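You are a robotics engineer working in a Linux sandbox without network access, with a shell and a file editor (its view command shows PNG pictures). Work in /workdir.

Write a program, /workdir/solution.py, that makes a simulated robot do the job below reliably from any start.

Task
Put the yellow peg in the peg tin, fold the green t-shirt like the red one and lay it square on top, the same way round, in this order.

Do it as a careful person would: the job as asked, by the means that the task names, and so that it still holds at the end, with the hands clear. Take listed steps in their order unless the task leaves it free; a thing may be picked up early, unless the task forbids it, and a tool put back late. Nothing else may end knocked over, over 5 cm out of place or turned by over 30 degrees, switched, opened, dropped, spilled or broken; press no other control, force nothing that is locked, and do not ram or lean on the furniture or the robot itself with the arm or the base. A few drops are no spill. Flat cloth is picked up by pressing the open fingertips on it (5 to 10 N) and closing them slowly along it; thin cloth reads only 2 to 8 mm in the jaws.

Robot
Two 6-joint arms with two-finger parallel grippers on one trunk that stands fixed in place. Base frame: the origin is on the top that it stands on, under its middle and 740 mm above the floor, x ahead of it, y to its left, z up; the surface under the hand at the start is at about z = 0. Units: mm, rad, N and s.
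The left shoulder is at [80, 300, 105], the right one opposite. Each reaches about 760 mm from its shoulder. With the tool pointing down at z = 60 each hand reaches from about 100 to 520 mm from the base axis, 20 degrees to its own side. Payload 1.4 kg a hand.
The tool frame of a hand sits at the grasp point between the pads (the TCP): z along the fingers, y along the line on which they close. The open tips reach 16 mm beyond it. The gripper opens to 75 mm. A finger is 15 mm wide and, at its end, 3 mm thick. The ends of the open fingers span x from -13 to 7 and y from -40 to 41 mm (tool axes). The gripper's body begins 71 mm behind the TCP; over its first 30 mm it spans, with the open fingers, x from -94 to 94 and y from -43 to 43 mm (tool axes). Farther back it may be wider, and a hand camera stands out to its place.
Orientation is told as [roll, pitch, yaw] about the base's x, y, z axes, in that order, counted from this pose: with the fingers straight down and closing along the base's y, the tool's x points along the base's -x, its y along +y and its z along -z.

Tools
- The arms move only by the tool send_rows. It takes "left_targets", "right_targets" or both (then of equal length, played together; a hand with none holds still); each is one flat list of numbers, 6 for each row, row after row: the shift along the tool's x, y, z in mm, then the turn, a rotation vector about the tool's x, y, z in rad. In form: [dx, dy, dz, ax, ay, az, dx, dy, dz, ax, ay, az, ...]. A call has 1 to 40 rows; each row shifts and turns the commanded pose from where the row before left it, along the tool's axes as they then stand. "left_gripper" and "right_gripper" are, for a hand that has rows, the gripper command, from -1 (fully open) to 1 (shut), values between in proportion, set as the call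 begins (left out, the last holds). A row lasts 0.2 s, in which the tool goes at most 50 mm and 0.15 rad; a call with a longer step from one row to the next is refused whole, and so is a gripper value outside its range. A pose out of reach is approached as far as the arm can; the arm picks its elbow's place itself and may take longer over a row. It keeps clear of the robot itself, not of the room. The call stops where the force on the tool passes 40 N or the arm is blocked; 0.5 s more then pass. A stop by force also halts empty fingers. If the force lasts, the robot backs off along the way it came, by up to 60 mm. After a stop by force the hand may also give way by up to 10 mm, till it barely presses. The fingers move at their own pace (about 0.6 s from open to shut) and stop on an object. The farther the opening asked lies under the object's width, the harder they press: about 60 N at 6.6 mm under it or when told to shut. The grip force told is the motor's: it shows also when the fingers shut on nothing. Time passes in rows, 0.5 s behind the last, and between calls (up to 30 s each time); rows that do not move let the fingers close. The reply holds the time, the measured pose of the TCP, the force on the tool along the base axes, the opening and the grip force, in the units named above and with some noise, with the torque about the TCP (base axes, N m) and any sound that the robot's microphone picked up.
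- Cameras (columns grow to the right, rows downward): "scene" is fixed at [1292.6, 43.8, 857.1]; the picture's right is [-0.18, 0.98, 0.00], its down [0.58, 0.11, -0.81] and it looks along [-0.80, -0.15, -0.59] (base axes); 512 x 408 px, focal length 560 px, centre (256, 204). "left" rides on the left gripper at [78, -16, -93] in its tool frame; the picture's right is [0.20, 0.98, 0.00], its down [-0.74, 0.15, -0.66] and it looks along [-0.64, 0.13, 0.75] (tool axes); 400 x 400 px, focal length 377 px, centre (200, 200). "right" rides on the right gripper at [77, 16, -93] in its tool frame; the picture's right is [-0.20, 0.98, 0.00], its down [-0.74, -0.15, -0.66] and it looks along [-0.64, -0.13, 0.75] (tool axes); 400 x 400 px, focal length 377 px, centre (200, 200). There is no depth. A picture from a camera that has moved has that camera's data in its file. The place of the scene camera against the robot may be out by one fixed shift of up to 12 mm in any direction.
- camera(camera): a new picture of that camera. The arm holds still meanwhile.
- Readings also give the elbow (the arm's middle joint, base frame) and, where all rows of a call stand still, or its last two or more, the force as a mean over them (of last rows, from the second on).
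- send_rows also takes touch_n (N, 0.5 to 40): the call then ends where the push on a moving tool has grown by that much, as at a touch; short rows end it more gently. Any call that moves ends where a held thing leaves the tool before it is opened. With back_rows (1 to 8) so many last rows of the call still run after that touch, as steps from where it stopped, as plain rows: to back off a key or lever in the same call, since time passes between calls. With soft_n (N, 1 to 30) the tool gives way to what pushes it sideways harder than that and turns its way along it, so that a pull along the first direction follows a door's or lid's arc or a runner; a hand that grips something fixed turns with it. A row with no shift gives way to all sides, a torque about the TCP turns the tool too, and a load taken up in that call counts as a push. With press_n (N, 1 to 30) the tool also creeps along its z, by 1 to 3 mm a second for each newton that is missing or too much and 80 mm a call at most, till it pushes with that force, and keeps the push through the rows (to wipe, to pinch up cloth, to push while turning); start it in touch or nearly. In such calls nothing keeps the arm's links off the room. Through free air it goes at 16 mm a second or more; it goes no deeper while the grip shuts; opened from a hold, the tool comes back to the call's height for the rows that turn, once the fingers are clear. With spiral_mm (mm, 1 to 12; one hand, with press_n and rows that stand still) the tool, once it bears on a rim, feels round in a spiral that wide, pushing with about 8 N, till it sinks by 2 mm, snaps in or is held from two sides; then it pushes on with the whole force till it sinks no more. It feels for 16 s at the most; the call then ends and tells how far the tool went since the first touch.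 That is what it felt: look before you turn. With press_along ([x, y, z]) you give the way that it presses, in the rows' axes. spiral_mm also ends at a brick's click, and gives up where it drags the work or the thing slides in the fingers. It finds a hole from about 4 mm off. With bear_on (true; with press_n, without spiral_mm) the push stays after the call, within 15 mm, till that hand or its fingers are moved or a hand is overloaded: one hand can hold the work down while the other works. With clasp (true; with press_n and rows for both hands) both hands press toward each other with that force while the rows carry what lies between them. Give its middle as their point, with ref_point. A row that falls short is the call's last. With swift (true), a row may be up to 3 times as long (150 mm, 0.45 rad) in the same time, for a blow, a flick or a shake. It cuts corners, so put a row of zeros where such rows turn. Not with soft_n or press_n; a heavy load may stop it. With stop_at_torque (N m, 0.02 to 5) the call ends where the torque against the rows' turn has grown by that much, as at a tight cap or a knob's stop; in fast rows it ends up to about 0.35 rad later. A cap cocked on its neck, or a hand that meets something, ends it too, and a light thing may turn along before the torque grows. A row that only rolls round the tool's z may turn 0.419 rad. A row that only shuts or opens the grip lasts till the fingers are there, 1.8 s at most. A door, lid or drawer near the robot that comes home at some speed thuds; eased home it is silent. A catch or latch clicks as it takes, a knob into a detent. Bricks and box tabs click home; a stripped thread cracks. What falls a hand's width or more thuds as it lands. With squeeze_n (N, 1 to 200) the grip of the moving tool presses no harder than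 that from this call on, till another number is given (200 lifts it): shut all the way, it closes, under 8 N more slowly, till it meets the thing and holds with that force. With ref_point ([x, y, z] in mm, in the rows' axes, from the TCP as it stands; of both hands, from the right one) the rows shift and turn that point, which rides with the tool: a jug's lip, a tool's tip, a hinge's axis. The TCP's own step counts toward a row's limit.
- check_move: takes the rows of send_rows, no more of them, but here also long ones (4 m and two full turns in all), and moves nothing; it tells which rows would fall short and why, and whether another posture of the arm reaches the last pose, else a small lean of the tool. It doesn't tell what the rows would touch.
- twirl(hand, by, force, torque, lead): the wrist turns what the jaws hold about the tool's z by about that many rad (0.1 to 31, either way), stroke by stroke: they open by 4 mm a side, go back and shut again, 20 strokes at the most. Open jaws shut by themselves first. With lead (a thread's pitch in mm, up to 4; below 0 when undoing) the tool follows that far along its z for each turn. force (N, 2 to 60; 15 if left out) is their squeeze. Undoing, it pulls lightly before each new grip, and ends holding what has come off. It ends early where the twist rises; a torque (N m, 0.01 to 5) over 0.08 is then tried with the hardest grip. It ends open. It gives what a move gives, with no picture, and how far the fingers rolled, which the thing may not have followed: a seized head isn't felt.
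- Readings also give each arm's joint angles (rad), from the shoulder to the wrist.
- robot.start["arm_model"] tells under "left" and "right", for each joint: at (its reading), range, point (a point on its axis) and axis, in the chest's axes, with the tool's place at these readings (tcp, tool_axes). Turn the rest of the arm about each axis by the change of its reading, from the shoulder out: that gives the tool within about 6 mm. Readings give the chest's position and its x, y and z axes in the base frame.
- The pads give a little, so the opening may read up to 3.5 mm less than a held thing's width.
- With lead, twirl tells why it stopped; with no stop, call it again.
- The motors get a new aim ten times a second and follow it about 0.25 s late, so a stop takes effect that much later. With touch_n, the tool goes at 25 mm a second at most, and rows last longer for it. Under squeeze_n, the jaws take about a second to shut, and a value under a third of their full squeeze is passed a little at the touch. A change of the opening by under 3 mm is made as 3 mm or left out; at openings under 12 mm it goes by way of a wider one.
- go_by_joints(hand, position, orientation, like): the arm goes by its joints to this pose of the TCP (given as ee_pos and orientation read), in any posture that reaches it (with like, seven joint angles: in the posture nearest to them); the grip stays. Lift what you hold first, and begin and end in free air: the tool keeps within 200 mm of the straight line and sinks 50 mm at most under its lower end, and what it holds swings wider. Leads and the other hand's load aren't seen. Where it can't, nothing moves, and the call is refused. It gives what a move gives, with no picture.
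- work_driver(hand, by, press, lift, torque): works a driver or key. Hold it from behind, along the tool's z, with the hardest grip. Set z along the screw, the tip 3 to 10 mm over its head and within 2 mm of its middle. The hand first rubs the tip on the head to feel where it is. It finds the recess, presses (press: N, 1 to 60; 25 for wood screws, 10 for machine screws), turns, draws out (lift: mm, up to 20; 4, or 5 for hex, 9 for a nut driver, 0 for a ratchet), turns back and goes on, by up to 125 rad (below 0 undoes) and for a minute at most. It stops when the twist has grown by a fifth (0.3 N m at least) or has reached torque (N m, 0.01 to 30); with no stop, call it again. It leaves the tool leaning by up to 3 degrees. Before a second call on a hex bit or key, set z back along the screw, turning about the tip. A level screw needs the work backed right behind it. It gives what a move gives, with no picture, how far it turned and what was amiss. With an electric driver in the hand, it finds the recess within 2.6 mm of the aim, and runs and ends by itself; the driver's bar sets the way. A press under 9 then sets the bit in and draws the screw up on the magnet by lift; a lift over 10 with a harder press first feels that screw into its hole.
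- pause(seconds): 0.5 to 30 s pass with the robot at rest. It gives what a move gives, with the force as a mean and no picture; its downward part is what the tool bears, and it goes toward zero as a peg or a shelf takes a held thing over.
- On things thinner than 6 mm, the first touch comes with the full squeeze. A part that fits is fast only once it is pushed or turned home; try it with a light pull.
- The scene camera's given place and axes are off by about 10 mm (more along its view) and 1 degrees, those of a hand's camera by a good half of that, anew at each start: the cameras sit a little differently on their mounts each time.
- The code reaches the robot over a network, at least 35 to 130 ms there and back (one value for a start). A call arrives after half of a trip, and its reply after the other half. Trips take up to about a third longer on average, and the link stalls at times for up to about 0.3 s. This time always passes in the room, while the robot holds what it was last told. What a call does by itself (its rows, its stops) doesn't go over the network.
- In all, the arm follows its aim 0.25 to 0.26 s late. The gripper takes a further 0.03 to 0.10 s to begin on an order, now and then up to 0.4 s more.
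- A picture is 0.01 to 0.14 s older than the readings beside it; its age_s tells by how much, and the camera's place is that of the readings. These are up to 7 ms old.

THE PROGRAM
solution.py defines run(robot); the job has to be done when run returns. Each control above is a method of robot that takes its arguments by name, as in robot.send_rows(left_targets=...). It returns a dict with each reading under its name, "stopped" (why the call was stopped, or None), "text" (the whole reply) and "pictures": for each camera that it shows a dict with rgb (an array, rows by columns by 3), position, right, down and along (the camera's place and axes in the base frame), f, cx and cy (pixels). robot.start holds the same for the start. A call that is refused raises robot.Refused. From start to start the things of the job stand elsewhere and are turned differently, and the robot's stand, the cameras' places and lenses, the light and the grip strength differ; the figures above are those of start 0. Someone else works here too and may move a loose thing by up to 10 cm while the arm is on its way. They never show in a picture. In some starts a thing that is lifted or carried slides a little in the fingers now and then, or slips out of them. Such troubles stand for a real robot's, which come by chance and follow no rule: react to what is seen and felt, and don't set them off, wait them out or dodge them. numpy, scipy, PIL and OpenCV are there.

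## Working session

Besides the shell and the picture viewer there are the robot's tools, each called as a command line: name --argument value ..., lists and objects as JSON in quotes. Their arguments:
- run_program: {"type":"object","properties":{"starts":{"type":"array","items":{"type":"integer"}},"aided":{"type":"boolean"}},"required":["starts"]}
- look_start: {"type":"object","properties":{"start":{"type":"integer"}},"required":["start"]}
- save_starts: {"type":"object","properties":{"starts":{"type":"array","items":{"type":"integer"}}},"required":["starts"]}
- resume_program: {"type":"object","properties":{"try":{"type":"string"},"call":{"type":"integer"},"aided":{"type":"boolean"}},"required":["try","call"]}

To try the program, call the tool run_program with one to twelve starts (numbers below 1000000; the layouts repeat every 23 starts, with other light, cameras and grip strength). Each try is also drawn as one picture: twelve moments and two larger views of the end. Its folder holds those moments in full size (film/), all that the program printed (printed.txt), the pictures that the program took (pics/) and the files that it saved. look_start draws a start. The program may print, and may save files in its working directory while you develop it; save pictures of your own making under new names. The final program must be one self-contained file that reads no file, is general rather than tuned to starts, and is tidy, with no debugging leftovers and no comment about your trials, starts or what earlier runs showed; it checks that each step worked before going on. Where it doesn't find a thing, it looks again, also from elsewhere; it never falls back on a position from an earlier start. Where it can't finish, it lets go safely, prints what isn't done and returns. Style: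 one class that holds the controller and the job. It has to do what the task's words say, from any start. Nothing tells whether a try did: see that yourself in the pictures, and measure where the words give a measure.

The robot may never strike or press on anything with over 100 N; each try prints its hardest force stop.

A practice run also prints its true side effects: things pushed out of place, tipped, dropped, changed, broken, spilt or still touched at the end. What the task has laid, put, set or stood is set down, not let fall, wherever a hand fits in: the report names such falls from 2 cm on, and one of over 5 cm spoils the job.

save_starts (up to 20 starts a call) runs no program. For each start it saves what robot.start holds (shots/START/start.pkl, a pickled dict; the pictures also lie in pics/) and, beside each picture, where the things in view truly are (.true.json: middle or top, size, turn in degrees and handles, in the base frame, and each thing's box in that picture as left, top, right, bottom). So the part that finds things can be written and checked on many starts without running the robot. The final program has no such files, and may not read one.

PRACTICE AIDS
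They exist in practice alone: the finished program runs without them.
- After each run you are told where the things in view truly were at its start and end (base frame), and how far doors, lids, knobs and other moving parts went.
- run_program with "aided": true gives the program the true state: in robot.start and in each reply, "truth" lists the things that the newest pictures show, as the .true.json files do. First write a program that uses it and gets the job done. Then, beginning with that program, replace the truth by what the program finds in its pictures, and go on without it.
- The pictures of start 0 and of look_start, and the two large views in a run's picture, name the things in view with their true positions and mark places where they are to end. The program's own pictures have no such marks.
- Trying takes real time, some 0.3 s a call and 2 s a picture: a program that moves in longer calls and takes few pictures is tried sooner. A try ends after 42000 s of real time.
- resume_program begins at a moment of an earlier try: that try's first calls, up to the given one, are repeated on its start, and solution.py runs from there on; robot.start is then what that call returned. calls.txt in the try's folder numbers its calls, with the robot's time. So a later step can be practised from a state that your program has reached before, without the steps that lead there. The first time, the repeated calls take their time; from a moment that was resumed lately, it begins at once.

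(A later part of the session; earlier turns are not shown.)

View /workdir/view/e1.png

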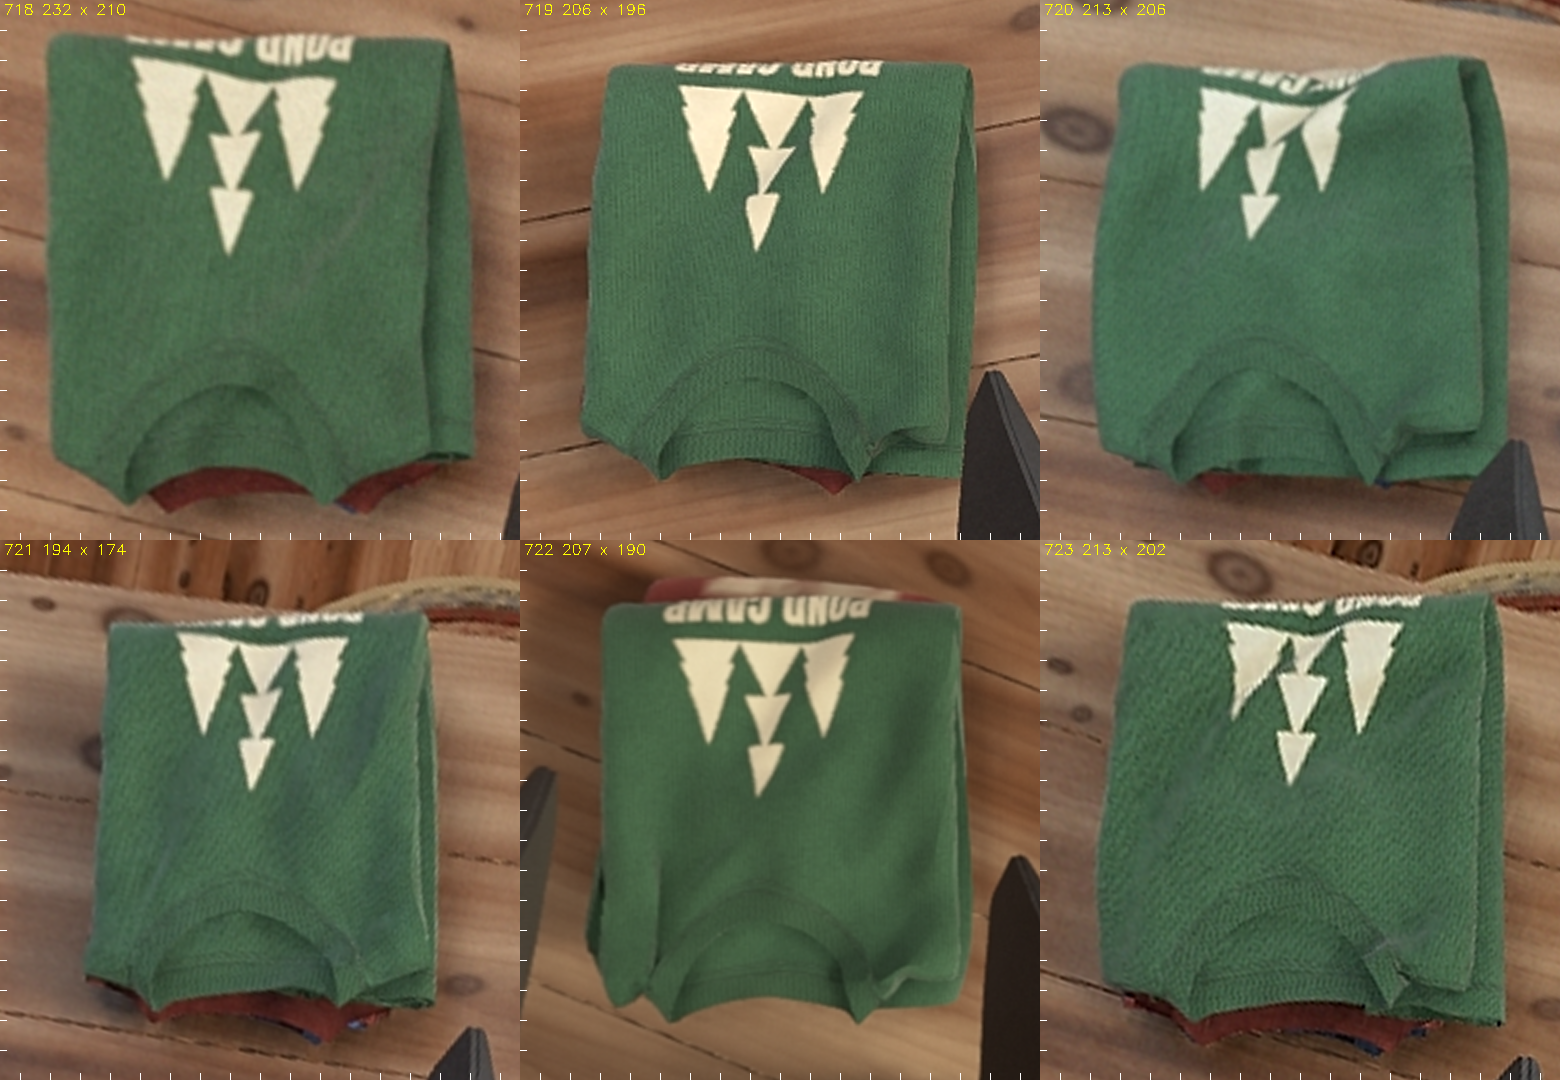

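View /workdir/view/e2.png

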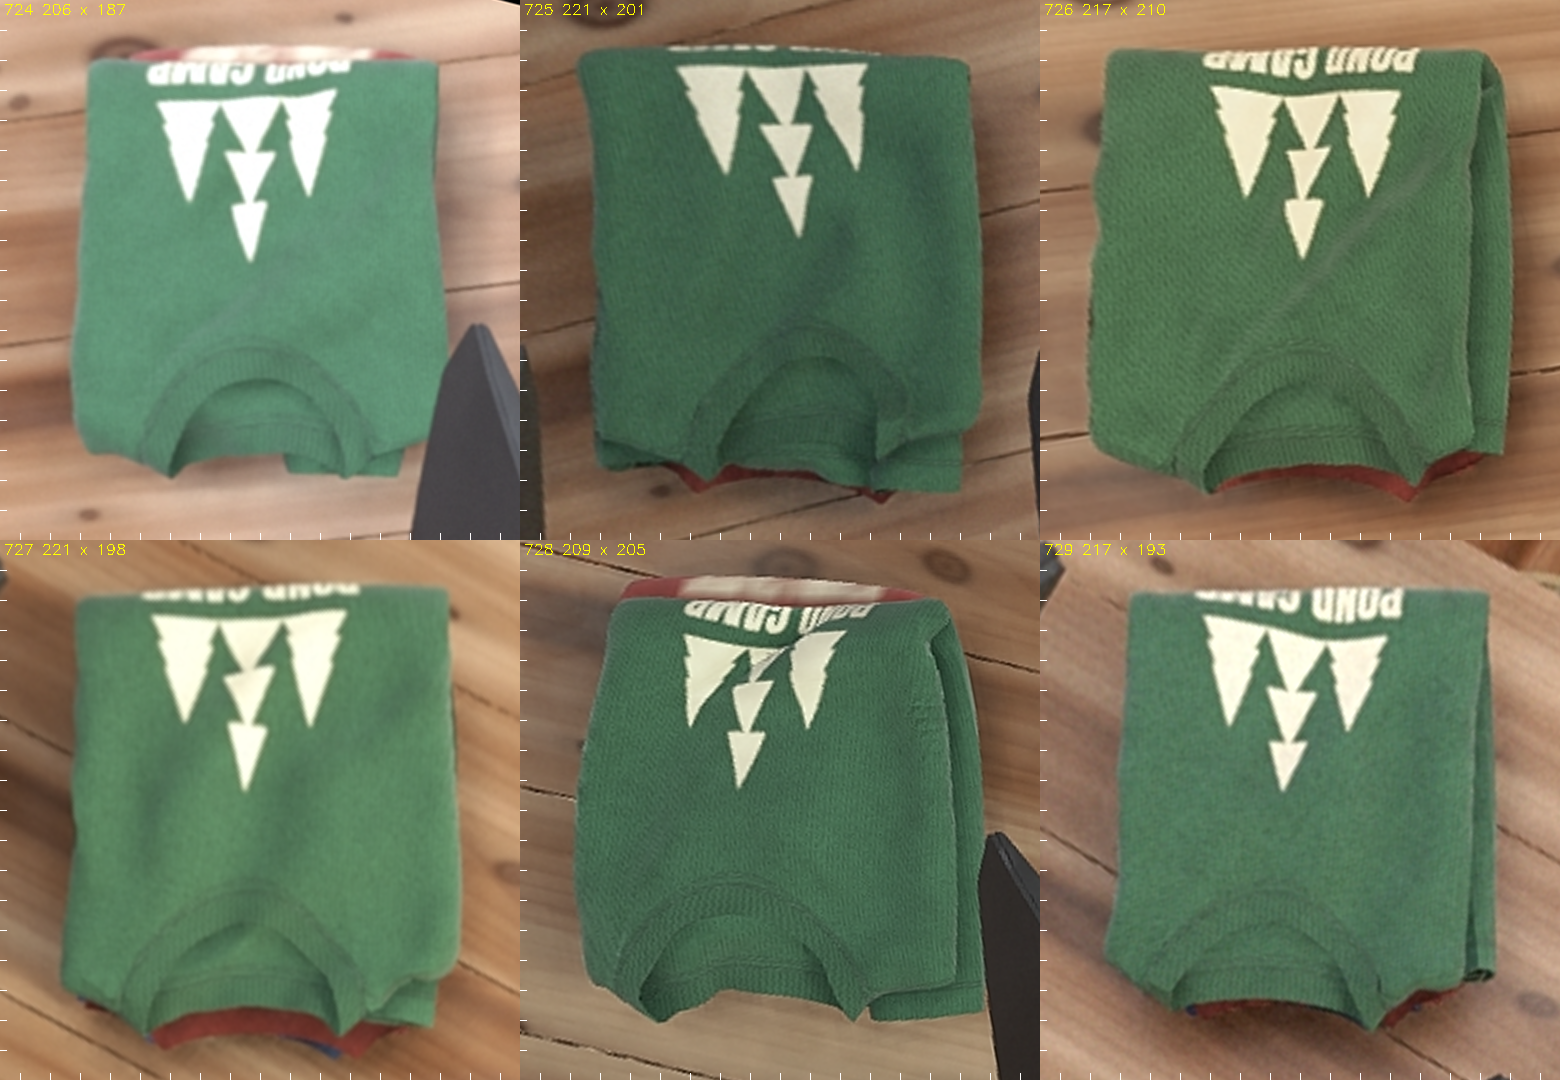

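View /workdir/runs/062_start718/film.png

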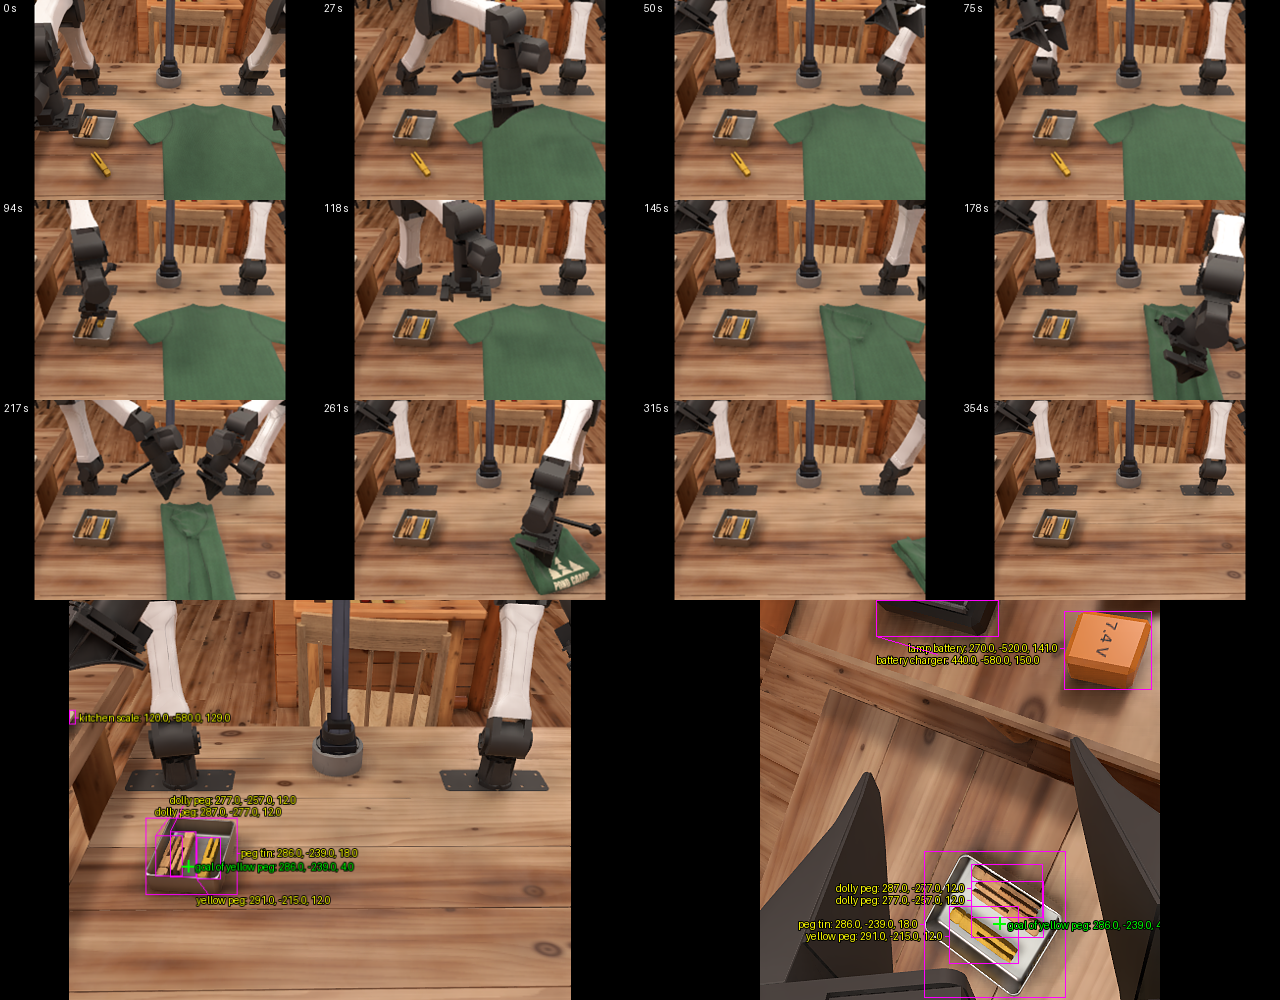

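```bash
cd /workdir && cat dev/rl.py; ls dev; ls runs/062_start718/pics | tail -20; cat solution.py | sed -n 1,330p
```

```text
"""helpers for run folders made with tail.py"""
import sys,pickle,glob,os,json,numpy as np,cv2
sys.path.insert(0,'/workdir/dev')
import job as J
from types import SimpleNamespace as NS
LAY=pickle.load(open('/workdir/dev/layouts.pkl','rb'))
def pic(f):
    j=json.load(open(f[:-4]+'.json')); j={k:np.array(v) if isinstance(v,list) else v for k,v in j.items()}; j['rgb']=cv2.imread(f)[...,::-1].copy(); return j
def log(d):
    F=[f for f in sorted(glob.glob(d+'/pics/*.png')) if not os.path.basename(f).startswith('000')]; L=pickle.load(open(d+'/log.pkl','rb')); r=None; F=F[-max(e.get('pic',0) for e in L):] if L[0]['n']>1 else F
    for e in L:
        if 'pic' in e: e['file']=F[e['pic']-1]; e['readings']=r
        else: r=e['r']
    return L
def job(d,k=-1):
    j=J.Job(NS(start=pickle.load(open('/workdir/shots/3/start.pkl','rb')))); f=sorted(glob.glob(d+'/state_*.pkl'),key=lambda f:int(f.split('_')[-1][:-4]))[k]
    st=pickle.load(open(f,'rb')); j.__dict__.update({k:v for k,v in st.items() if k in('arms','cloth','size','tin','pile')}); return j
def shot(j,e):
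    j.readings=e['readings']; j.robot.camera=lambda camera:dict(pictures={camera:pic(e['file'])}); return j.look(e['k']['camera'])
def ortho(e,place,z,half=(170,150),s=1):
    u,v=np.meshgrid(np.arange(half[0],-half[0],-1/s),np.arange(half[1],-half[1],-1/s),indexing='ij'); P=(np.dstack([J.spot(place,np.dstack([u,v])),u*0+z])-e['p'])@e['R']
    return cv2.remap(cv2.imread(e['file']),(P[...,:2]/P[...,2:]*e['f']+199.5).astype('f4'),None,cv2.INTER_CUBIC)
def tile(ims,cols,out='/workdir/view/t.png'):
    H=max(i.shape[0] for i in ims); W=max(i.shape[1] for i in ims); ims=[np.pad(i,((0,H-i.shape[0]),(0,W-i.shape[1]),(0,0))) for i in ims]
    while len(ims)%cols: ims.append(ims[0]*0)
    cv2.imwrite(out,np.vstack([np.hstack(ims[i:i+cols]) for i in range(0,len(ims),cols)]))
def label(im,t): im=np.ascontiguousarray(im); cv2.putText(im,t,(3,14),0,.5,(0,255,255),1); return im
__pycache__
base.py
bend.py
bend2.pkl
bend2.py
cal.pkl
cal.py
cal2.pkl
cal2.py
cal3.pkl
cal3.py
cal4.py
cal5.py
cal6.py
cal7.py
calv.py
clr.py
cnt.py
coll.pkl
coll.py
cross.py
d1.txt
d2.txt
draw.py
dry.py
dry056.txt
dry057.txt
dry_0.txt
dry_1.txt
dry_2.txt
dry_3.txt
dryb_10.txt
dryb_4.txt
dryb_5.txt
dryb_7.txt
e1.py
e2.py
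e3.py
e4.py
e5.py
ends.py
ends2.py
exp_drag.py
exp_fold.py
exp_iron.py
exp_iron_base.py
exp_land.py
exp_land_base.py
exp_r.py
exp_sh.py
exp_sl.py
exp_slide.py
fake.py
fin.py
first.py
fk.sh
hem.py
hem2.py
hem3.py
hs.py
hull.py
job.py
job_023.py
job_024.py
job_025.py
job_027.py
job_029.py
job_041.py
job_042.py
job_048.py
job_049.py
job_051.py
job_052.py
job_054.py
job_056.py
job_057.py
job_060.py
job_062.py
kin.py
land.py
land2.py
land3.py
land4.py
lay.py
layouts.pkl
leans.py
lin.pkl
m2.py
mk.sh
mont.py
nk.py
nk2.py
only_calib.py
only_peg.py
outline.py
ov.py
ov2.py
p.py
pegs.py
pegt.pkl
pegt.py
pegu.py
pile.py
pile_data.py
pile_fit.py
piles.pkl
pin.py
pin2.py
prep.pkl
prep.py
rect.py
rl.py
room.py
seq2.py
sh.py
show.sh
slides.py
slv.py
solution_025.py
sq.py
sqs.py
stage3.py
stages.py
stiff.py
strip.py
strips.py
tags.py
tail.py
tile.py
tilts.py
tin2.py
tin3.py
tinset.py
to_cross.py
tru.py
two.py
v.py
views.py
vis.py
wb.pkl
wb.py
wb2.pkl
wb2.py
xi.sh
xl.sh
yg.py
123_left.json
123_left.png
125_left.json
125_left.png
128_left.json
128_left.png
136_left.json
136_left.png
138_left.json
138_left.png
141_left.json
141_left.png
149_left.json
149_left.png
151_left.json
151_left.png
153_left.json
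153_left.png
173_left.json
173_left.png
"""Put the yellow peg in its tin, fold the green t-shirt and lay it on the red one.

Lengths are in mm and headings in degrees. A place is (x, y, heading); (u, v)
are the coordinates along that heading and to its left. A shirt's heading runs
from its collar to its other end.

The arms and their cameras are first calibrated on the outline of the flat
shirt. Its sides are then folded in, its collar end is folded over to the hem,
and the packet is turned on the table and drawn up onto the pile.
"""
from contextlib import suppress
from itertools import product
from types import SimpleNamespace

import cv2
import numpy as np
from scipy.ndimage import map_coordinates
from scipy.optimize import least_squares, minimize
from scipy.spatial.transform import Rotation

HANDS = ("left", "right")
SIDE = {"left": 1, "right": -1}
JOINTS = [0, 1, 3, 4, 5, 6]
DOWN = np.diag([-1.0, 1.0, -1.0])
TIP = np.array([-3.0, 0.0, 16.0])
OPEN = 75
LEAN_IN = 28

# Spread of an arm's errors: joint offsets, camera turn, camera shift, hand shift.
ERROR_SPREAD = np.r_[np.radians([0.5, 0.5, 0.6, 2.3, 1.3, 1.5] + [0.4] * 3), [3.5] * 3, [3.0] * 3]

# What the fingers hide in the right hand's picture, open and holding the peg.
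FINGERS = (
    [(0, 212), (50, 160), (56, 144), (112, 144), (124, 190), (134, 280), (130, 352),
     (215, 360), (228, 400), (0, 400)],
    [(278, 108), (322, 94), (346, 94), (400, 142), (400, 400), (345, 400), (343, 325), (312, 315),
     (298, 220), (278, 155)],
)
HOLDING = ([(150, 0), (215, 0), (240, 140), (400, 330), (400, 400), (20, 400), (75, 270), (160, 170)],)

# The part of the table that is searched, as a grid, and where the cameras are aimed first.
CELL = 2.0
TABLE_X = np.arange(0, 740, CELL)
TABLE_Y = np.arange(-520, 780, CELL)
LOOK_LEFT, LOOK_AHEAD, LOOK_RIGHT = (400, 490), (400, 90), (420, -240)

# Half the outline of the flat shirt, from the middle of its neck, and the things' sizes.
HALF_SHIRT = np.array([
    (0, 0), (-2.2, 20.9), (-4.5, 31.1), (-8.6, 42.9), (-16.5, 53.5), (-6.7, 63.9), (-2.2, 72.6),
    (33.8, 162.6), (84.4, 249.3), (96.8, 260), (186.7, 203.5), (169.5, 166), (434.5, 166),
])
SHIRT = np.vstack([HALF_SHIRT, HALF_SHIRT[:0:-1] * (1, -1)])
SHIRT_LENGTH = 434.5
SHIRT_MIDDLE = np.array([SHIRT_LENGTH / 2, 0])
SLEEVE_GRIP = (137, 222)
FOLD_LINE = 86
LAYER = 1.4
PILE_TOP = 42
FOLDED = np.array([222.0, 184.0])
PILE = np.array([229.0, 189.0])
BESIDE = np.array([0.0, -236.0])
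PEG = np.array([90.0, 16.0])
TIN = np.array([135.0, 110.0])
TIN_RIM, TIN_FLOOR = 35, 4


def wrap(angle, period=360):
    return (angle + period / 2) % period - period / 2


def turning(heading):
    c, s = np.cos(np.radians(heading)), np.sin(np.radians(heading))
    return np.array([[c, s], [-s, c]])


def spot(place, uv):
    """Table coordinates of points given in a place's own."""
    return place[:2] + np.asarray(uv, float) @ turning(place[2])


def local(place, xy):
    """A place's own coordinates of points on the table."""
    return (np.asarray(xy, float) - place[:2]) @ turning(place[2]).T


def distance(a, b):
    return np.hypot(*(a[:2] - b[:2]))


def bearing(vector):
    return np.degrees(np.arctan2(vector[1], vector[0]))


def rectangle(size):
    return np.array([(1, 1), (-1, 1), (-1, -1), (1, -1)]) * size / 2


def about(axis, angle):
    x, y, z = axis
    cross = np.array([[0, -z, y], [z, 0, -x], [-y, x, 0]])
    return np.eye(3) + np.sin(angle) * cross + (1 - np.cos(angle)) * cross @ cross


def attitude(yaw, lean=0, tilt=0):
    """Tool axes: fingers leaning toward the yaw, and tilted about it toward its right."""
    return Rotation.from_euler("ZXY", [yaw, -tilt, -lean], degrees=True).as_matrix() @ DOWN


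def arch(start, end, peak, count):
    """Points on the half ellipse from start (left out) to end."""
    start, end = np.array(start, float), np.array(end, float)
    angles = np.linspace(0, np.pi, count + 1)[1:]
    points = start + np.outer((1 - np.cos(angles)) / 2, end - start)
    points[:, 2] += (peak - points[:, 2]) * np.sin(angles)
    return list(points)


def filled(polygon, half, cell):
    """A square mask, reaching `half` from the origin, that is 1 inside the polygon."""
    middle = int(half / cell)
    mask = np.zeros((2 * middle + 1,) * 2, np.uint8)
    corners = np.round((polygon[:, ::-1] / cell + middle) * 16).astype(np.int32)
    return cv2.fillPoly(mask, [corners], 1, shift=4)


def disc(radius):
    return cv2.getStructuringElement(cv2.MORPH_ELLIPSE, (2 * int(radius / CELL) + 1,) * 2)


def balanced(rgb):
    """The picture with its red so scaled that the wood is as warm as usual, whatever the light."""
    r, g, b = np.log(rgb[::4, ::4].reshape(-1, 3).T + 4)
    warmth = (r - g)[(r > g) & (g > b) & (r - g < 0.6) & (g > np.log(50))]
    cast = np.clip(np.median(warmth) - 0.25, -0.18, 0.18) if len(warmth) else 0
    return rgb * np.float32([np.exp(-cast), 1, 1])


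def colours(rgb):
    """Masks of the things' colours, by ratios that bear changes of the light."""
    r, g, b = np.moveaxis(np.log(cv2.GaussianBlur(rgb, (0, 0), 0.8) + 4), -1, 0)
    greenness, blueness = 2 * g - r - b, b - r
    green = (r - g < -0.12) & (greenness > 0.3)
    sheen = np.interp(g, np.log([160, 250]), (0, 0.6))
    return {
        "green": green,
        "red": (r - g > 0.55) & (greenness < -0.35),
        "yellow": (blueness < sheen - 0.6) & (greenness > 0.35),
        "grey": (blueness > -0.3) & (abs(greenness) < 0.15),
        "rim": (blueness - cv2.GaussianBlur(blueness, (0, 0), 4) > 0.05) & ~green,
    }


def green_edges(rgb):
    """Pixels (column, row) where green cloth borders on something reddish, such as wood."""
    blurred = cv2.GaussianBlur(rgb, (0, 0), 0.7)
    excess = blurred[..., 1] - blurred[..., 0]
    share = excess / (blurred[..., 1] + blurred[..., 0] + 10)
    points = []
    for axis, a, b in ((0, excess[:-1], excess[1:]), (1, excess[:, :-1], excess[:, 1:])):
        crossing = (a > 0) != (b > 0)
        found = np.argwhere(crossing).astype(float)
        found[:, axis] += a[crossing] / (a - b)[crossing]
        points.append(found)
    points = np.vstack(points).T
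    slopes = np.gradient(cv2.GaussianBlur(excess, (0, 0), 1.2))
    inward = np.array([map_coordinates(slope, points, order=1) for slope in slopes])
    inward /= np.linalg.norm(inward, axis=0) + 1e-9
    inside, near, far = (map_coordinates(share, points + k * inward, order=1) for k in (3, -3, -5))
    bluish = map_coordinates(blurred[..., 2] - blurred[..., 1], points + 3 * inward, order=1) > 0
    return points.T[(inside > 0.06) & (near < -0.05) & (far < -0.05) & ~bluish, ::-1]


class Job:
    """The controller of both arms and the job that it does with them."""

    def __init__(self, robot):
        self.robot = robot
        self.readings = robot.start
        self.arms = {hand: self.model_arm(hand) for hand in HANDS}
        for hand in HANDS:
            self.take_readings_as_command(hand)
        inside = filled(SHIRT - SHIRT_MIDDLE, 350, 0.5)
        self.shirt_field = 0.5 * (cv2.distanceTransform(1 - inside, cv2.DIST_L2, 0)
                                  - cv2.distanceTransform(inside, cv2.DIST_L2, 0))
        self.cloth = self.size = self.tin = self.pile = self.table_end = None

    # ------------------------------------------------------------ the arms' model

    def model_arm(self, hand):
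        start = self.robot.start
        given, chest = start["arm_model"][hand], np.array(start["chest position"])
        points = np.array(given["point"])[JOINTS] + chest
        axes = np.array(given["axis"])[JOINTS]
        axes /= np.linalg.norm(axes, axis=1)[:, None]
        tcp = np.array(given["tcp"]) + chest
        tool = Rotation.from_matrix(np.array(given["tool_axes"]).T).as_matrix()
        wrist = points[4] + axes[4] * ((points[5] - points[4]) @ axes[4])
        picture = start["pictures"][hand]
        arm = SimpleNamespace(
            at=np.array(given["at"])[JOINTS], limits=np.array(given["range"])[JOINTS],
            points=points, axes=axes, tcp=tcp, tool=tool, base=points[0, :2],
            wrist_to_tcp=tool.T @ (tcp - wrist),
            links=np.linalg.norm(np.diff([*points[1:4], wrist], axis=0), axis=1),
            sign=np.sign([axes[0, 2], 1, 1, 1, -axes[4] @ tool[:, 0], -axes[5] @ tool[:, 2]]),
            lens=tool.T @ (picture["position"] - tcp),
            lens_axes=tool.T @ np.array([picture[k] for k in ("right", "down", "along")]).T,
            error=np.zeros(len(ERROR_SPREAD)), shift=np.zeros(3))
        arm.zero = arm.at - arm.sign * self.link_angles(arm, tcp, tool)[0]
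        arm.home = arm.zero + arm.sign * self.link_angles(arm, (400, arm.base[1], 100), DOWN)[0]
        return arm

    @staticmethod
    def forward(arm, joints):
        """The TCP and the tool's axes that the joint angles give."""
        turn, shift = np.eye(3), np.zeros(3)
        for point, axis, angle in zip(arm.points, arm.axes, joints - arm.at):
            step = about(axis, angle)
            shift = shift + turn @ (point - step @ point)
            turn = turn @ step
        return turn @ arm.tcp + shift, turn @ arm.tool

    @staticmethod
    def link_angles(arm, tcp, tool):
        """The angles between the links for a pose, and how much more the arm could stretch."""
        upper, fore, last = arm.links
        wrist = tcp - tool @ arm.wrist_to_tcp
        out = wrist[:2] - arm.base
        swing = np.arctan2(out[1], out[0])
        m = about((0, 0, 1), -swing) @ tool @ DOWN
        pitch = np.arctan2(m[0, 2], m[2, 2])
        x = np.hypot(*out) - np.hypot(*(arm.points[1, :2] - arm.base)) + last * np.sin(pitch)
        z = wrist[2] - arm.points[1, 2] + last * np.cos(pitch)
        bend = np.arccos(np.clip((x * x + z * z - upper ** 2 - fore ** 2) / (2 * upper * fore), -1, 1))
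        rise = np.arctan2(x, z) - np.arctan2(fore * np.sin(bend), upper + fore * np.cos(bend))
        angles = [swing, rise, bend, pitch - rise - bend,
                  -np.arcsin(np.clip(m[1, 2], -1, 1)), np.arctan2(m[1, 0], m[1, 1])]
        return np.array(angles), upper + fore - np.hypot(x, z)

    def set_error(self, hand, error):
        arm = self.arms[hand]
        arm.error = error
        arm.shift = (self.forward(arm, arm.home)[0] + error[12:]
                     - self.forward(arm, arm.home + error[:6])[0])

    def true_pose(self, hand, joints):
        arm = self.arms[hand]
        tcp, tool = self.forward(arm, joints + arm.error[:6])
        return tcp + arm.shift, tool

    def solve(self, hand, tip, tool):
        """Joint angles that truly put the fingertips there, and their margin to the limits."""
        arm = self.arms[hand]
        angles, spare = self.link_angles(arm, tip - tool @ TIP - arm.shift, tool)
        joints = arm.zero + arm.sign * angles - arm.error[:6]
        return joints, min(*(joints - arm.limits[:, 0]), *(arm.limits[:, 1] - joints),
                           spare / 100 - 0.02)

    def reach(self, hand, xy, z, tool, near=230):
        """Joint angles for a pose, leaning outward where it is far and inward near the base."""
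        out = xy - self.arms[hand].base
        radius = np.hypot(*out)
        axis = np.array([out[1], -out[0], 0]) / radius
        for lean in np.arange(min(0, 0.3 * (radius - near)), 70):
            joints, margin = self.solve(hand, np.r_[xy, z], about(axis, np.radians(lean)) @ tool)
            if margin > 0.07:
                return joints
        raise RuntimeError(f"the {hand} hand can't reach {np.round(np.r_[xy, z])}")

    def facing(self, hand, xy, heading):
        """That heading or its opposite, whichever points away from the arm's base."""
        outward = bearing(xy - self.arms[hand].base)
        return outward + wrap(heading - outward, 180)

    def joints(self, hand):
        return np.array(self.readings[f"{hand}_joint angles"])[JOINTS]

    def tip(self, hand, joints=None):
        tcp, tool = self.true_pose(hand, self.joints(hand) if joints is None else joints)
        return tcp + tool @ TIP

    def gap(self, hand):
        return self.readings[f"{hand}_finger_gap"]

    # ------------------------------------------------------------ moving

    def take_readings_as_command(self, hand):
        arm = self.arms[hand]
        arm.aim = self.joints(hand)
        arm.command = self.forward(arm, arm.aim)

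    def rows_to(self, hand, goal, count):
        """`count` rows from the command to the goal's joint angles, and the pose they end in."""
        arm = self.arms[hand]
        tcp, tool = arm.command
        rows = []
        for joints in np.linspace(arm.aim, goal, count + 1)[1:]:
            next_tcp, next_tool = self.forward(arm, joints)
            rows.append(np.r_[tool.T @ (next_tcp - tcp),
                              Rotation.from_matrix(tool.T @ next_tool).as_rotvec()])
            tcp, tool = next_tcp, next_tool
        return np.array(rows), (tcp, tool)

    def move(self, paths, gap=None, step=46, turn=0.14, **options):
        """Lead hands together through their lists of joint angles; False if stopped short."""
        rows = {hand: [] for hand in paths}
        for goals in zip(*paths.values()):
            count, excess = 1, np.inf
            while excess > 1:
                legs = {hand: self.rows_to(hand, goal, count) for hand, goal in zip(paths, goals)}
                excess = max((np.linalg.norm(leg.reshape(-1, 2, 3), axis=2) / (step, turn)).max()
                             for leg, _ in legs.values())
                count = int(count * excess) + 1
            for (hand, (leg, pose)), goal in zip(legs.items(), goals):
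                rows[hand] += leg.tolist()
                self.arms[hand].aim, self.arms[hand].command = goal, pose
        for first in range(0, max(map(len, rows.values())), 40):
            call = dict(options)
            for hand in paths:
                call[f"{hand}_targets"] = sum(rows[hand][first:first + 40], [])
                if gap is not None:
                    call[f"{hand}_gripper"] = 1 - 2 * gap / OPEN
            self.readings = self.robot.send_rows(**call)
            if self.readings["stopped"] or "out of reach" in self.readings["text"]:
                for hand in paths:
                    self.take_readings_as_command(hand)
                return False
        return True

    def travel(self, hand, goal, gap=OPEN):
        """Go through free air, on a way that is no lower than its ends."""
```

```bash
cd /workdir && sed -n 330,720p solution.py
```

```text
        """Go through free air, on a way that is no lower than its ends."""
        for _ in range(2):
            start = self.arms[hand].aim
            floor = min(self.tip(hand, start)[2], self.tip(hand, goal)[2], 130) - 5
            shares = np.linspace(0, 1, 9)[1:, None]
            for raised in np.arange(0, 0.6, 0.1):
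                way = start + shares * (goal - start)
                way[:, 1] -= raised * np.sin(np.pi * shares[:, 0])
                if min(self.tip(hand, joints)[2] for joints in way) > floor:
                    break
            if self.move({hand: list(way) if raised else [goal]}, gap):
                return
        raise RuntimeError(f"the {hand} arm is blocked on its way")

    def rise(self, hand, z, gap=None):
        """Take the load off the hand where it stands and lift it straight up."""
        here, tip = self.joints(hand), self.tip(hand)
        tool = self.true_pose(hand, here)[1]
        heights = np.linspace(tip[2], max(z, tip[2]), 4)[1:]
        self.move({hand: [here] + [self.reach(hand, tip[:2], h, tool, 0) for h in heights]}, gap)

    def let_go(self, hand, height=130):
        """Lower what the hand still holds till it touches, open the fingers and lift them clear."""
        tip, tool = self.tip(hand), self.true_pose(hand, self.joints(hand))[1]
        if self.holds(hand) and tip[2] > 25:
            self.move({hand: [self.reach(hand, tip[:2], 12, tool, 0)]}, step=10, touch_n=12)
        self.move({hand: [self.joints(hand)] * 3}, np.clip(self.gap(hand), 30, OPEN), squeeze_n=200)
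        self.rise(hand, height)

    def overview(self, hand, target, roll, slant):
        """Joint angles from which the hand's camera sees the target from as high as it can."""
        arm = self.arms[hand]
        sight = arm.lens_axes @ (0, -0.15, 1) / np.hypot(0.15, 1)

        def cost(joints):
            tcp, tool = self.true_pose(hand, joints)
            lens = tcp + tool @ arm.lens
            ray = np.r_[target, 0] - lens
            ray /= np.linalg.norm(ray)
            return (-lens[2] + 30000 * np.sum((ray - tool @ sight) ** 2)
                    + 2 * max(0, np.degrees(np.arccos(-ray[2])) - slant) ** 2)

        swing = np.radians(bearing(target - arm.base))
        guess = [-swing - 0.45 * roll, -0.2, 1.3, 1.45, 1.57 - 0.6 * roll, 2.0 * roll]
        return minimize(cost, guess, bounds=arm.limits + (0.08, -0.08), options={"maxiter": 60}).x

    def park(self, hand):
        self.travel(hand, self.overview(hand, np.array([410.0, SIDE[hand] * 420]), -1, 25))

    # ------------------------------------------------------------ seeing

    def look(self, hand):
        """Take a picture with the hand's camera."""
        picture = self.robot.camera(camera=hand)["pictures"][hand]
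        joints = self.joints(hand)
        tcp, tool = self.forward(self.arms[hand], joints)
        rgb = picture["rgb"].astype(np.float32)
        shot = SimpleNamespace(
            hand=hand, joints=joints, focal=picture["f"], colours=colours(rgb),
            centre=np.array([picture["cx"], picture["cy"]]) - 0.5,
            lens=tool.T @ (picture["position"] - tcp),
            axes=tool.T @ np.array([picture[k] for k in ("right", "down", "along")]).T)
        hidden = [np.array(part, np.int32) for part in (FINGERS if self.gap(hand) > 60 else HOLDING)]
        shot.clear = cv2.fillPoly(np.ones(rgb.shape[:2], np.float32), hidden, 0)[:, ::-SIDE[hand]]
        edges = green_edges(balanced(rgb))
        edges = edges[shot.clear[edges[:, 1].astype(int), edges[:, 0].astype(int)] > 0]
        edges = edges[self.rays(shot, edges)[1][:, 2] < -0.35]
        shot.edges = edges[self.on_plane(shot, edges, 0)[:, 0] < TABLE_X[-1]]
        return shot

    def look_from_above(self, hand, target, roll, slant):
        self.travel(hand, self.overview(hand, np.array(target, float), roll, slant))
        return self.look(hand)

    def look_from_near(self, hand, xy, z, yaw):
        self.travel(hand, self.reach(hand, xy, z, attitude(yaw)))
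        return self.look(hand)

    def survey(self, hand, target, slant, find, name, shots=()):
        """Look from one side after another till `find` is sure; its result and the pictures.

        `find` gives a place and a score, which is 1 or more where it is sure. A little less will
        do once further views have brought nothing better.
        """
        shots = list(shots)
        side = SIDE[hand]
        views = [(np.add(target, offset), roll)
                 for offset in ((0, 0), (80, 0), (0, side * 110), (-80, 0), (0, -side * 110))
                 for roll in (side, -side)]
        while True:
            place, score = find(shots[-2:]) if shots else (None, 0)
            if score >= min(1, 1.06 - 0.03 * len(shots)):
                return place, shots[-2:]
            if not views:
                raise RuntimeError(f"can't make out {name}")
            aim, roll = views.pop(0)
            if score > 0.7 and len(shots) % 4 in (1, 2):
                aim = place[:2]
            with suppress(RuntimeError):
                shots.append(self.look_from_above(hand, aim, roll, slant))

    def camera_pose(self, shot):
        error = self.arms[shot.hand].error
        tcp, tool = self.true_pose(shot.hand, shot.joints)
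        return (tcp + tool @ (shot.lens + error[9:12]),
                tool @ Rotation.from_rotvec(error[6:9]).as_matrix() @ shot.axes)

    def rays(self, shot, pixels):
        lens, axes = self.camera_pose(shot)
        return lens, np.c_[(pixels - shot.centre) / shot.focal, np.ones(len(pixels))] @ axes.T

    def on_plane(self, shot, pixels, z):
        lens, rays = self.rays(shot, pixels)
        return lens[:2] + rays[:, :2] * (z - lens[2]) / rays[:, 2:]

    def evidence(self, shots, colour, z):
        """A map of the table: 1 where the colour shows at that height, -1 where not, 0 unseen."""
        x, y = np.meshgrid(TABLE_X, TABLE_Y, indexing="ij")
        total = np.zeros(x.shape, np.float32)
        for shot in shots:
            lens, axes = self.camera_pose(shot)
            seen = (np.dstack([x, y, np.full(x.shape, z)]) - lens) @ axes
            pixels = shot.centre + shot.focal * seen[..., :2] / np.maximum(seen[..., 2:], 1)
            votes = np.where(shot.colours[colour], shot.clear, -shot.clear)
            total += cv2.remap(votes, pixels.astype(np.float32), None, cv2.INTER_LINEAR)
        return np.clip(total, -1, 1)

    def covered(self, shots, colour, z, place, within, speck):
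        """The points round a place, in its own coordinates, where a colour shows at that height."""
        evidence = cv2.morphologyEx(self.evidence(shots, colour, z), cv2.MORPH_OPEN, disc(speck))
        points = local(place, np.argwhere(evidence > 0) * CELL + (TABLE_X[0], TABLE_Y[0]))
        return points[np.all(abs(points) < within, axis=1)]

    @staticmethod
    def match(evidence, outline, headings, rim=12, hollow=False):
        """The place where a solid or hollow shape fits a map best, and how well: 1 at the most."""
        if hollow:
            evidence = cv2.dilate(np.maximum(evidence, 0), disc(2))
        else:
            evidence = cv2.morphologyEx(evidence, cv2.MORPH_CLOSE, disc(22)) / 2
        half = np.linalg.norm(outline, axis=1).max() + rim + CELL
        best = (None, -np.inf)
        for heading in headings:
            inside = filled(outline @ turning(heading), half, CELL).astype(np.float32)
            around = cv2.dilate(inside, disc(rim)) - cv2.dilate(inside, disc(4 * hollow))
            if hollow:
                inside -= cv2.erode(inside, disc(2))
            kernel = inside / inside.sum() - around / around.sum()
            score = cv2.filter2D(evidence, -1, kernel, borderType=cv2.BORDER_CONSTANT)
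            i, j = np.unravel_index(score.argmax(), score.shape)
            if score[i, j] > best[1]:
                best = (np.array([TABLE_X[i], TABLE_Y[j], heading]), float(score[i, j]))
        return best

    @staticmethod
    def sample(evidence, place, size):
        """A map's values over a rectangle at a place, as rows along its heading."""
        u, v = np.meshgrid(*(np.linspace(-0.5, 0.5, 21) * side for side in size), indexing="ij")
        cells = (spot(place, np.dstack([u, v])) - (TABLE_X[0], TABLE_Y[0])) / CELL
        return map_coordinates(evidence, np.moveaxis(cells, -1, 0), order=1)

    def off_shirt(self, place, points):
        """How far points lie outside the outline of the flat shirt."""
        cells = 2 * (local(place, points) - SHIRT_MIDDLE).T + len(self.shirt_field) // 2
        return map_coordinates(self.shirt_field, cells, order=1, mode="nearest")

    def fit_shirt(self, place, points):
        """The place near the given one where the flat shirt's outline runs through the points."""
        for scale in (8, 2):
            place = least_squares(self.off_shirt, place, args=(points,), loss="cauchy", f_scale=scale).x
        return place

    def find_shirt(self, shots, outline):
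        place, score = self.match(self.evidence(shots, "green", 3), outline - SHIRT_MIDDLE,
                                  range(-30, 31, 3), rim=50)
        return place, score / 0.55

    def find_folded(self, shots, z):
        """The place and the size of the folded shirt; sure once all four sides are seen."""
        place, score = self.match(self.evidence(shots, "green", z), rectangle(self.size),
                                  self.cloth[2] + np.arange(-36, 37, 4), rim=30)
        points = np.vstack([self.on_plane(shot, shot.edges, z) for shot in shots])

        def misfit(box):
            outside = np.max(abs(local(box, points)) - box[3:] / 2, axis=1)
            return np.r_[outside, 0.2 * (box[3:] - self.size)]

        box = np.r_[place, self.size]
        for scale in (10, 3):
            box = least_squares(misfit, box, loss="cauchy", f_scale=scale).x
        uv = local(box, points[abs(misfit(box)[:-2]) < 5])
        sides = (np.c_[uv, -uv] - np.tile(box[3:] / 2, 2)).argmax(axis=1)
        whole = np.bincount(sides, minlength=4).min() >= 20
        return box, min(score / 0.6, 1 if whole else 0.9)

    def find_pile(self, shots):
        """The red shirt's place; its print lies at the end away from the collar."""
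        evidence = self.evidence(shots, "red", 32)
        outline = rectangle(FOLDED - (0, 6))
        rough = self.match(evidence, outline, range(-90, 90, 6))[0]
        place, score = self.match(evidence, outline, rough[2] + np.arange(-5, 6))
        printed = np.mean(self.sample(evidence, place, FOLDED - 30) < -0.5, axis=1)
        return place + (0, 0, 180 * (printed[:10].sum() > printed[11:].sum())), score / 0.7

    def find_peg(self, shots, z=10):
        place, score = self.match(self.evidence(shots, "yellow", z), rectangle(PEG), range(0, 180, 4))
        return place, score / 0.65

    def find_tin(self, shots, headings=range(0, 180, 3)):
        evidence = np.max([self.evidence([shot], "rim", TIN_RIM) for shot in shots], axis=0)
        place, score = self.match(evidence, rectangle(TIN - 2), headings, rim=14, hollow=True)
        return place, score / 0.68

    def measure_shirt(self, hand, target, outline=SHIRT):
        """Look roughly where the neck of the spread shirt lies; the pictures that show it."""
        middle, shots = self.survey(hand, target, 48, lambda shots: self.find_shirt(shots, outline),
                                    "the green shirt")
        self.cloth = np.r_[spot(middle, -SHIRT_MIDDLE), middle[2]]
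        return shots

    def measure_cloth(self, floor=0):
        """Look where the folded shirt lies now, and how large it is; the pictures that show it."""
        box, shots = self.survey("left", self.cloth[:2], 40,
                                 lambda shots: self.find_folded(shots, floor + 12), "the folded shirt")
        self.cloth, self.size = box[:3], box[3:]
        return shots

    def measure_on_pile(self):
        """The points, in the pile's own coordinates, that the green shirt covers."""
        self.cloth = self.pile
        return self.covered(self.measure_cloth(PILE_TOP), "green", PILE_TOP + 13, self.pile, PILE, 4)

    def measure_pile(self):
        target = LOOK_LEFT if self.pile is None else self.pile[:2]
        self.pile, _ = self.survey("left", target, 25, self.find_pile, "the red shirt")
        self.table_end = max(self.table_end, *spot(self.pile, rectangle(FOLDED))[:, 0])

    # ------------------------------------------------------------ calibration

    def fit_arms(self, shots):
        """Fit the arms' errors and the shirt's place to the outline; the misfit that is left."""
        shots = [shot for shot in shots if len(shot.edges) > 20]
        edges = [shot.edges[::max(1, len(shot.edges) // 150)] for shot in shots]
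        spread = np.r_[50, 50, 10, ERROR_SPREAD, ERROR_SPREAD]
        centre = np.r_[self.cloth, np.zeros(2 * len(ERROR_SPREAD))]

        def distances(x):
            self.cloth, *errors = np.split(centre + x * spread, [3, 3 + len(ERROR_SPREAD)])
            for hand, error in zip(HANDS, errors):
                self.set_error(hand, error)
            return [self.off_shirt(self.cloth, self.on_plane(shot, pixels, 3))
                    for shot, pixels in zip(shots, edges)]

        def misfit(x, scale, weight):
            d = np.concatenate(distances(x))
            return np.r_[weight * np.sign(d) * np.sqrt(np.log1p((d / scale) ** 2)), x]

        x = np.zeros(len(spread))
        for stage in ((20, 0.5), (6, 0.5), (2, 0.25)):
            x = least_squares(misfit, x, args=stage, max_nfev=12).x
        return np.median(abs(np.concatenate(distances(x))))

    def calibrate(self):
        for _ in range(2):
            for hand in HANDS:
                self.park(hand)
            self.measure_shirt("right", LOOK_AHEAD)
            shots = []
            for hand in reversed(HANDS):
                side = SIDE[hand]
                for roll in (side, -side):
                    shots.append(self.look_from_above(hand, spot(self.cloth, (260, 0)), roll, 48))
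                self.fit_arms(shots)
                for grip, yaw in (((200, 130), -90), (SLEEVE_GRIP, 0)):
                    xy = spot(self.cloth, np.multiply(grip, (1, side)))
                    shots.append(self.look_from_near(hand, xy, 122, self.cloth[2] + side * yaw))
                self.park(hand)
            if self.fit_arms(shots) < 5:
                self.table_end = spot(self.cloth, SHIRT)[:, 0].max()
                return
        raise RuntimeError("the pictures don't agree on the outline of the green shirt")

    # ------------------------------------------------------------ the peg

    def put_peg_in_tin(self):
        """Pick the peg and set it down in the tin's free half, till it shows there, off the rim."""
        hand, carried = "right", False
        at_tin = at_peg = LOOK_RIGHT
        for tries_left in range(4, -1, -1):
            self.tin, shots = self.survey(hand, at_tin, 25, self.find_tin, "the peg tin")
            peg, _ = self.survey(hand, at_peg, 25, self.find_peg, "the yellow peg", shots)
            confirmed = carried and distance(at_tin, self.tin) < 10
            at_tin, at_peg = self.tin[:2], peg[:2]
            over_tin = np.all(abs(local(self.tin, at_peg)) < TIN / 2)
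            yellow = self.covered(shots, "yellow", TIN_RIM, self.tin, TIN / 2 + 15, 2)
            if over_tin and np.all(abs(yellow) < TIN / 2):
                self.park(hand)
                return
            hold = self.pick_peg(peg, 27 if over_tin else 10) if tries_left else None
            if hold is not None:
                grey = self.evidence(shots, "grey", TIN_FLOOR + 8)
                slots = [np.r_[spot(self.tin, (0, v)), self.tin[2]] for v in (-21, 21)]
                free = max(slots, key=lambda slot: self.sample(grey, slot, (90, 36)).mean())
                self.set_peg_down(free, *hold, confirmed)
                carried = True
            self.rise(hand, 110)
        raise RuntimeError("the yellow peg is not in the tin")

    def pick_peg(self, peg, level):
        """Take the peg, lying that high, by its middle; the hand's yaw, lean and height, or None."""
        hand = "right"
        for z, back in ((105, 45), (45, 15)):
            yaw = self.facing(hand, peg[:2], peg[2])
            shot = self.look_from_near(hand, spot(np.r_[peg[:2], yaw], (-back, 0)), z, yaw)
            seen, score = self.find_peg([shot], level)
            if score < 0.65 or distance(seen, peg) > 25:
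                return None
            peg = seen if z > 100 and score > 1 else peg
        tool = self.true_pose(hand, self.reach(hand, peg[:2], 4, attitude(yaw)))[1]
        z = 3 + 8 * abs(tool[2, 1])
        self.move({hand: [self.reach(hand, peg[:2], h, tool) for h in (40, 26, 26)]}, 42, step=15)
        xy = 2 * peg[:2] - self.tip(hand)[:2]
        if not self.move({hand: [self.reach(hand, xy, z, tool)] * 2}, step=8):
            return None
        self.move({hand: [self.arms[hand].aim] * 6}, 0, squeeze_n=30)
        if not 9 < self.gap(hand) < 23:
            self.move({hand: [self.arms[hand].aim] * 2}, 42, squeeze_n=200)
            return None
        along = self.true_pose(hand, self.joints(hand))[1][:2, 2] @ turning(yaw)[0]
        return yaw, np.degrees(np.arcsin(along)), self.tip(hand)[2]

    def set_peg_down(self, slot, yaw, lean, height, confirmed):
        """Carry the peg low and level to its place in the tin and let go on the floor of it.

        If the tin isn't there on arrival, the peg is put back, unless a second survey has
        confirmed where the tin stands.
        """
        hand = "right"
        high, here = height + TIN_RIM + 11, np.r_[self.tip(hand)[:2], yaw]

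        def pose(place, z):
            return self.reach(hand, place[:2], z, attitude(place[2], lean))

        slot = np.r_[slot[:2], self.facing(hand, slot[:2], slot[2])]
        before = np.r_[spot(slot, (-25, 0)), slot[2]]
        way = [pose(place, high) for place in np.linspace(here, before, 6)]
        self.rise(hand, high)
        if self.gap(hand) > 9 and self.move({hand: way}, step=30):
            seen, score = self.find_tin([self.look(hand)], self.tin[2] + np.arange(-15, 16, 3))
            there = score > 0.35 and distance(seen, self.tin) < 22
            if there or confirmed:
                slot[:2] += there * (seen - self.tin)[:2] / 2
                self.move({hand: [pose(slot, high)] * 2}, step=15)
                self.move({hand: [pose(slot, height + TIN_FLOOR - 2)] * 2}, step=10)
            elif self.move({hand: way[::-1]}, step=30):
                self.move({hand: [pose(here, height - 2)] * 2}, step=10)
        self.move({hand: [self.arms[hand].aim] * 3}, 28, squeeze_n=200)

    # ------------------------------------------------------------ the shirt

    def pinch(self, hands, pose, opening, depth):
        """Press open fingertips on the cloth and close them along it; where each hand touched it.

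        `pose` gives a hand's joint angles for a height.
        """
        def paths(*heights):
            return {hand: [pose(hand, depth + height) for height in heights] for hand in hands}

        pressed = self.move(paths(26, 17, 10, 4, 0), opening, step=13)
        touched = {hand: self.tip(hand)[:2] for hand in hands}
        if pressed:
            self.move(paths(-0.2, -0.4, -0.6, -0.8), 0)
        return touched

    def holds(self, hand, layers=1):
        return LAYER * (layers - 0.3) < self.gap(hand) < 17

    def locate_sleeve(self, hand, first):
        """Fit the shirt's place to its unfolded part; how far out its other side lies."""
        side = SIDE[hand]
        outline = SHIRT.copy()
        if not first:
            outline[:, 1] = side * np.maximum(side * outline[:, 1], -FOLD_LINE)

        def fit(shots):
            points = np.vstack([self.on_plane(shot, shot.edges, 3) for shot in shots])
            flat = points[side * local(self.cloth, points)[:, 1] > (-300 if first else -55)]
            if len(flat) < 50:
                return self.cloth, points, np.inf
            place = self.fit_shirt(self.cloth, flat)
            return place, points, np.median(abs(self.off_shirt(place, flat)))
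```

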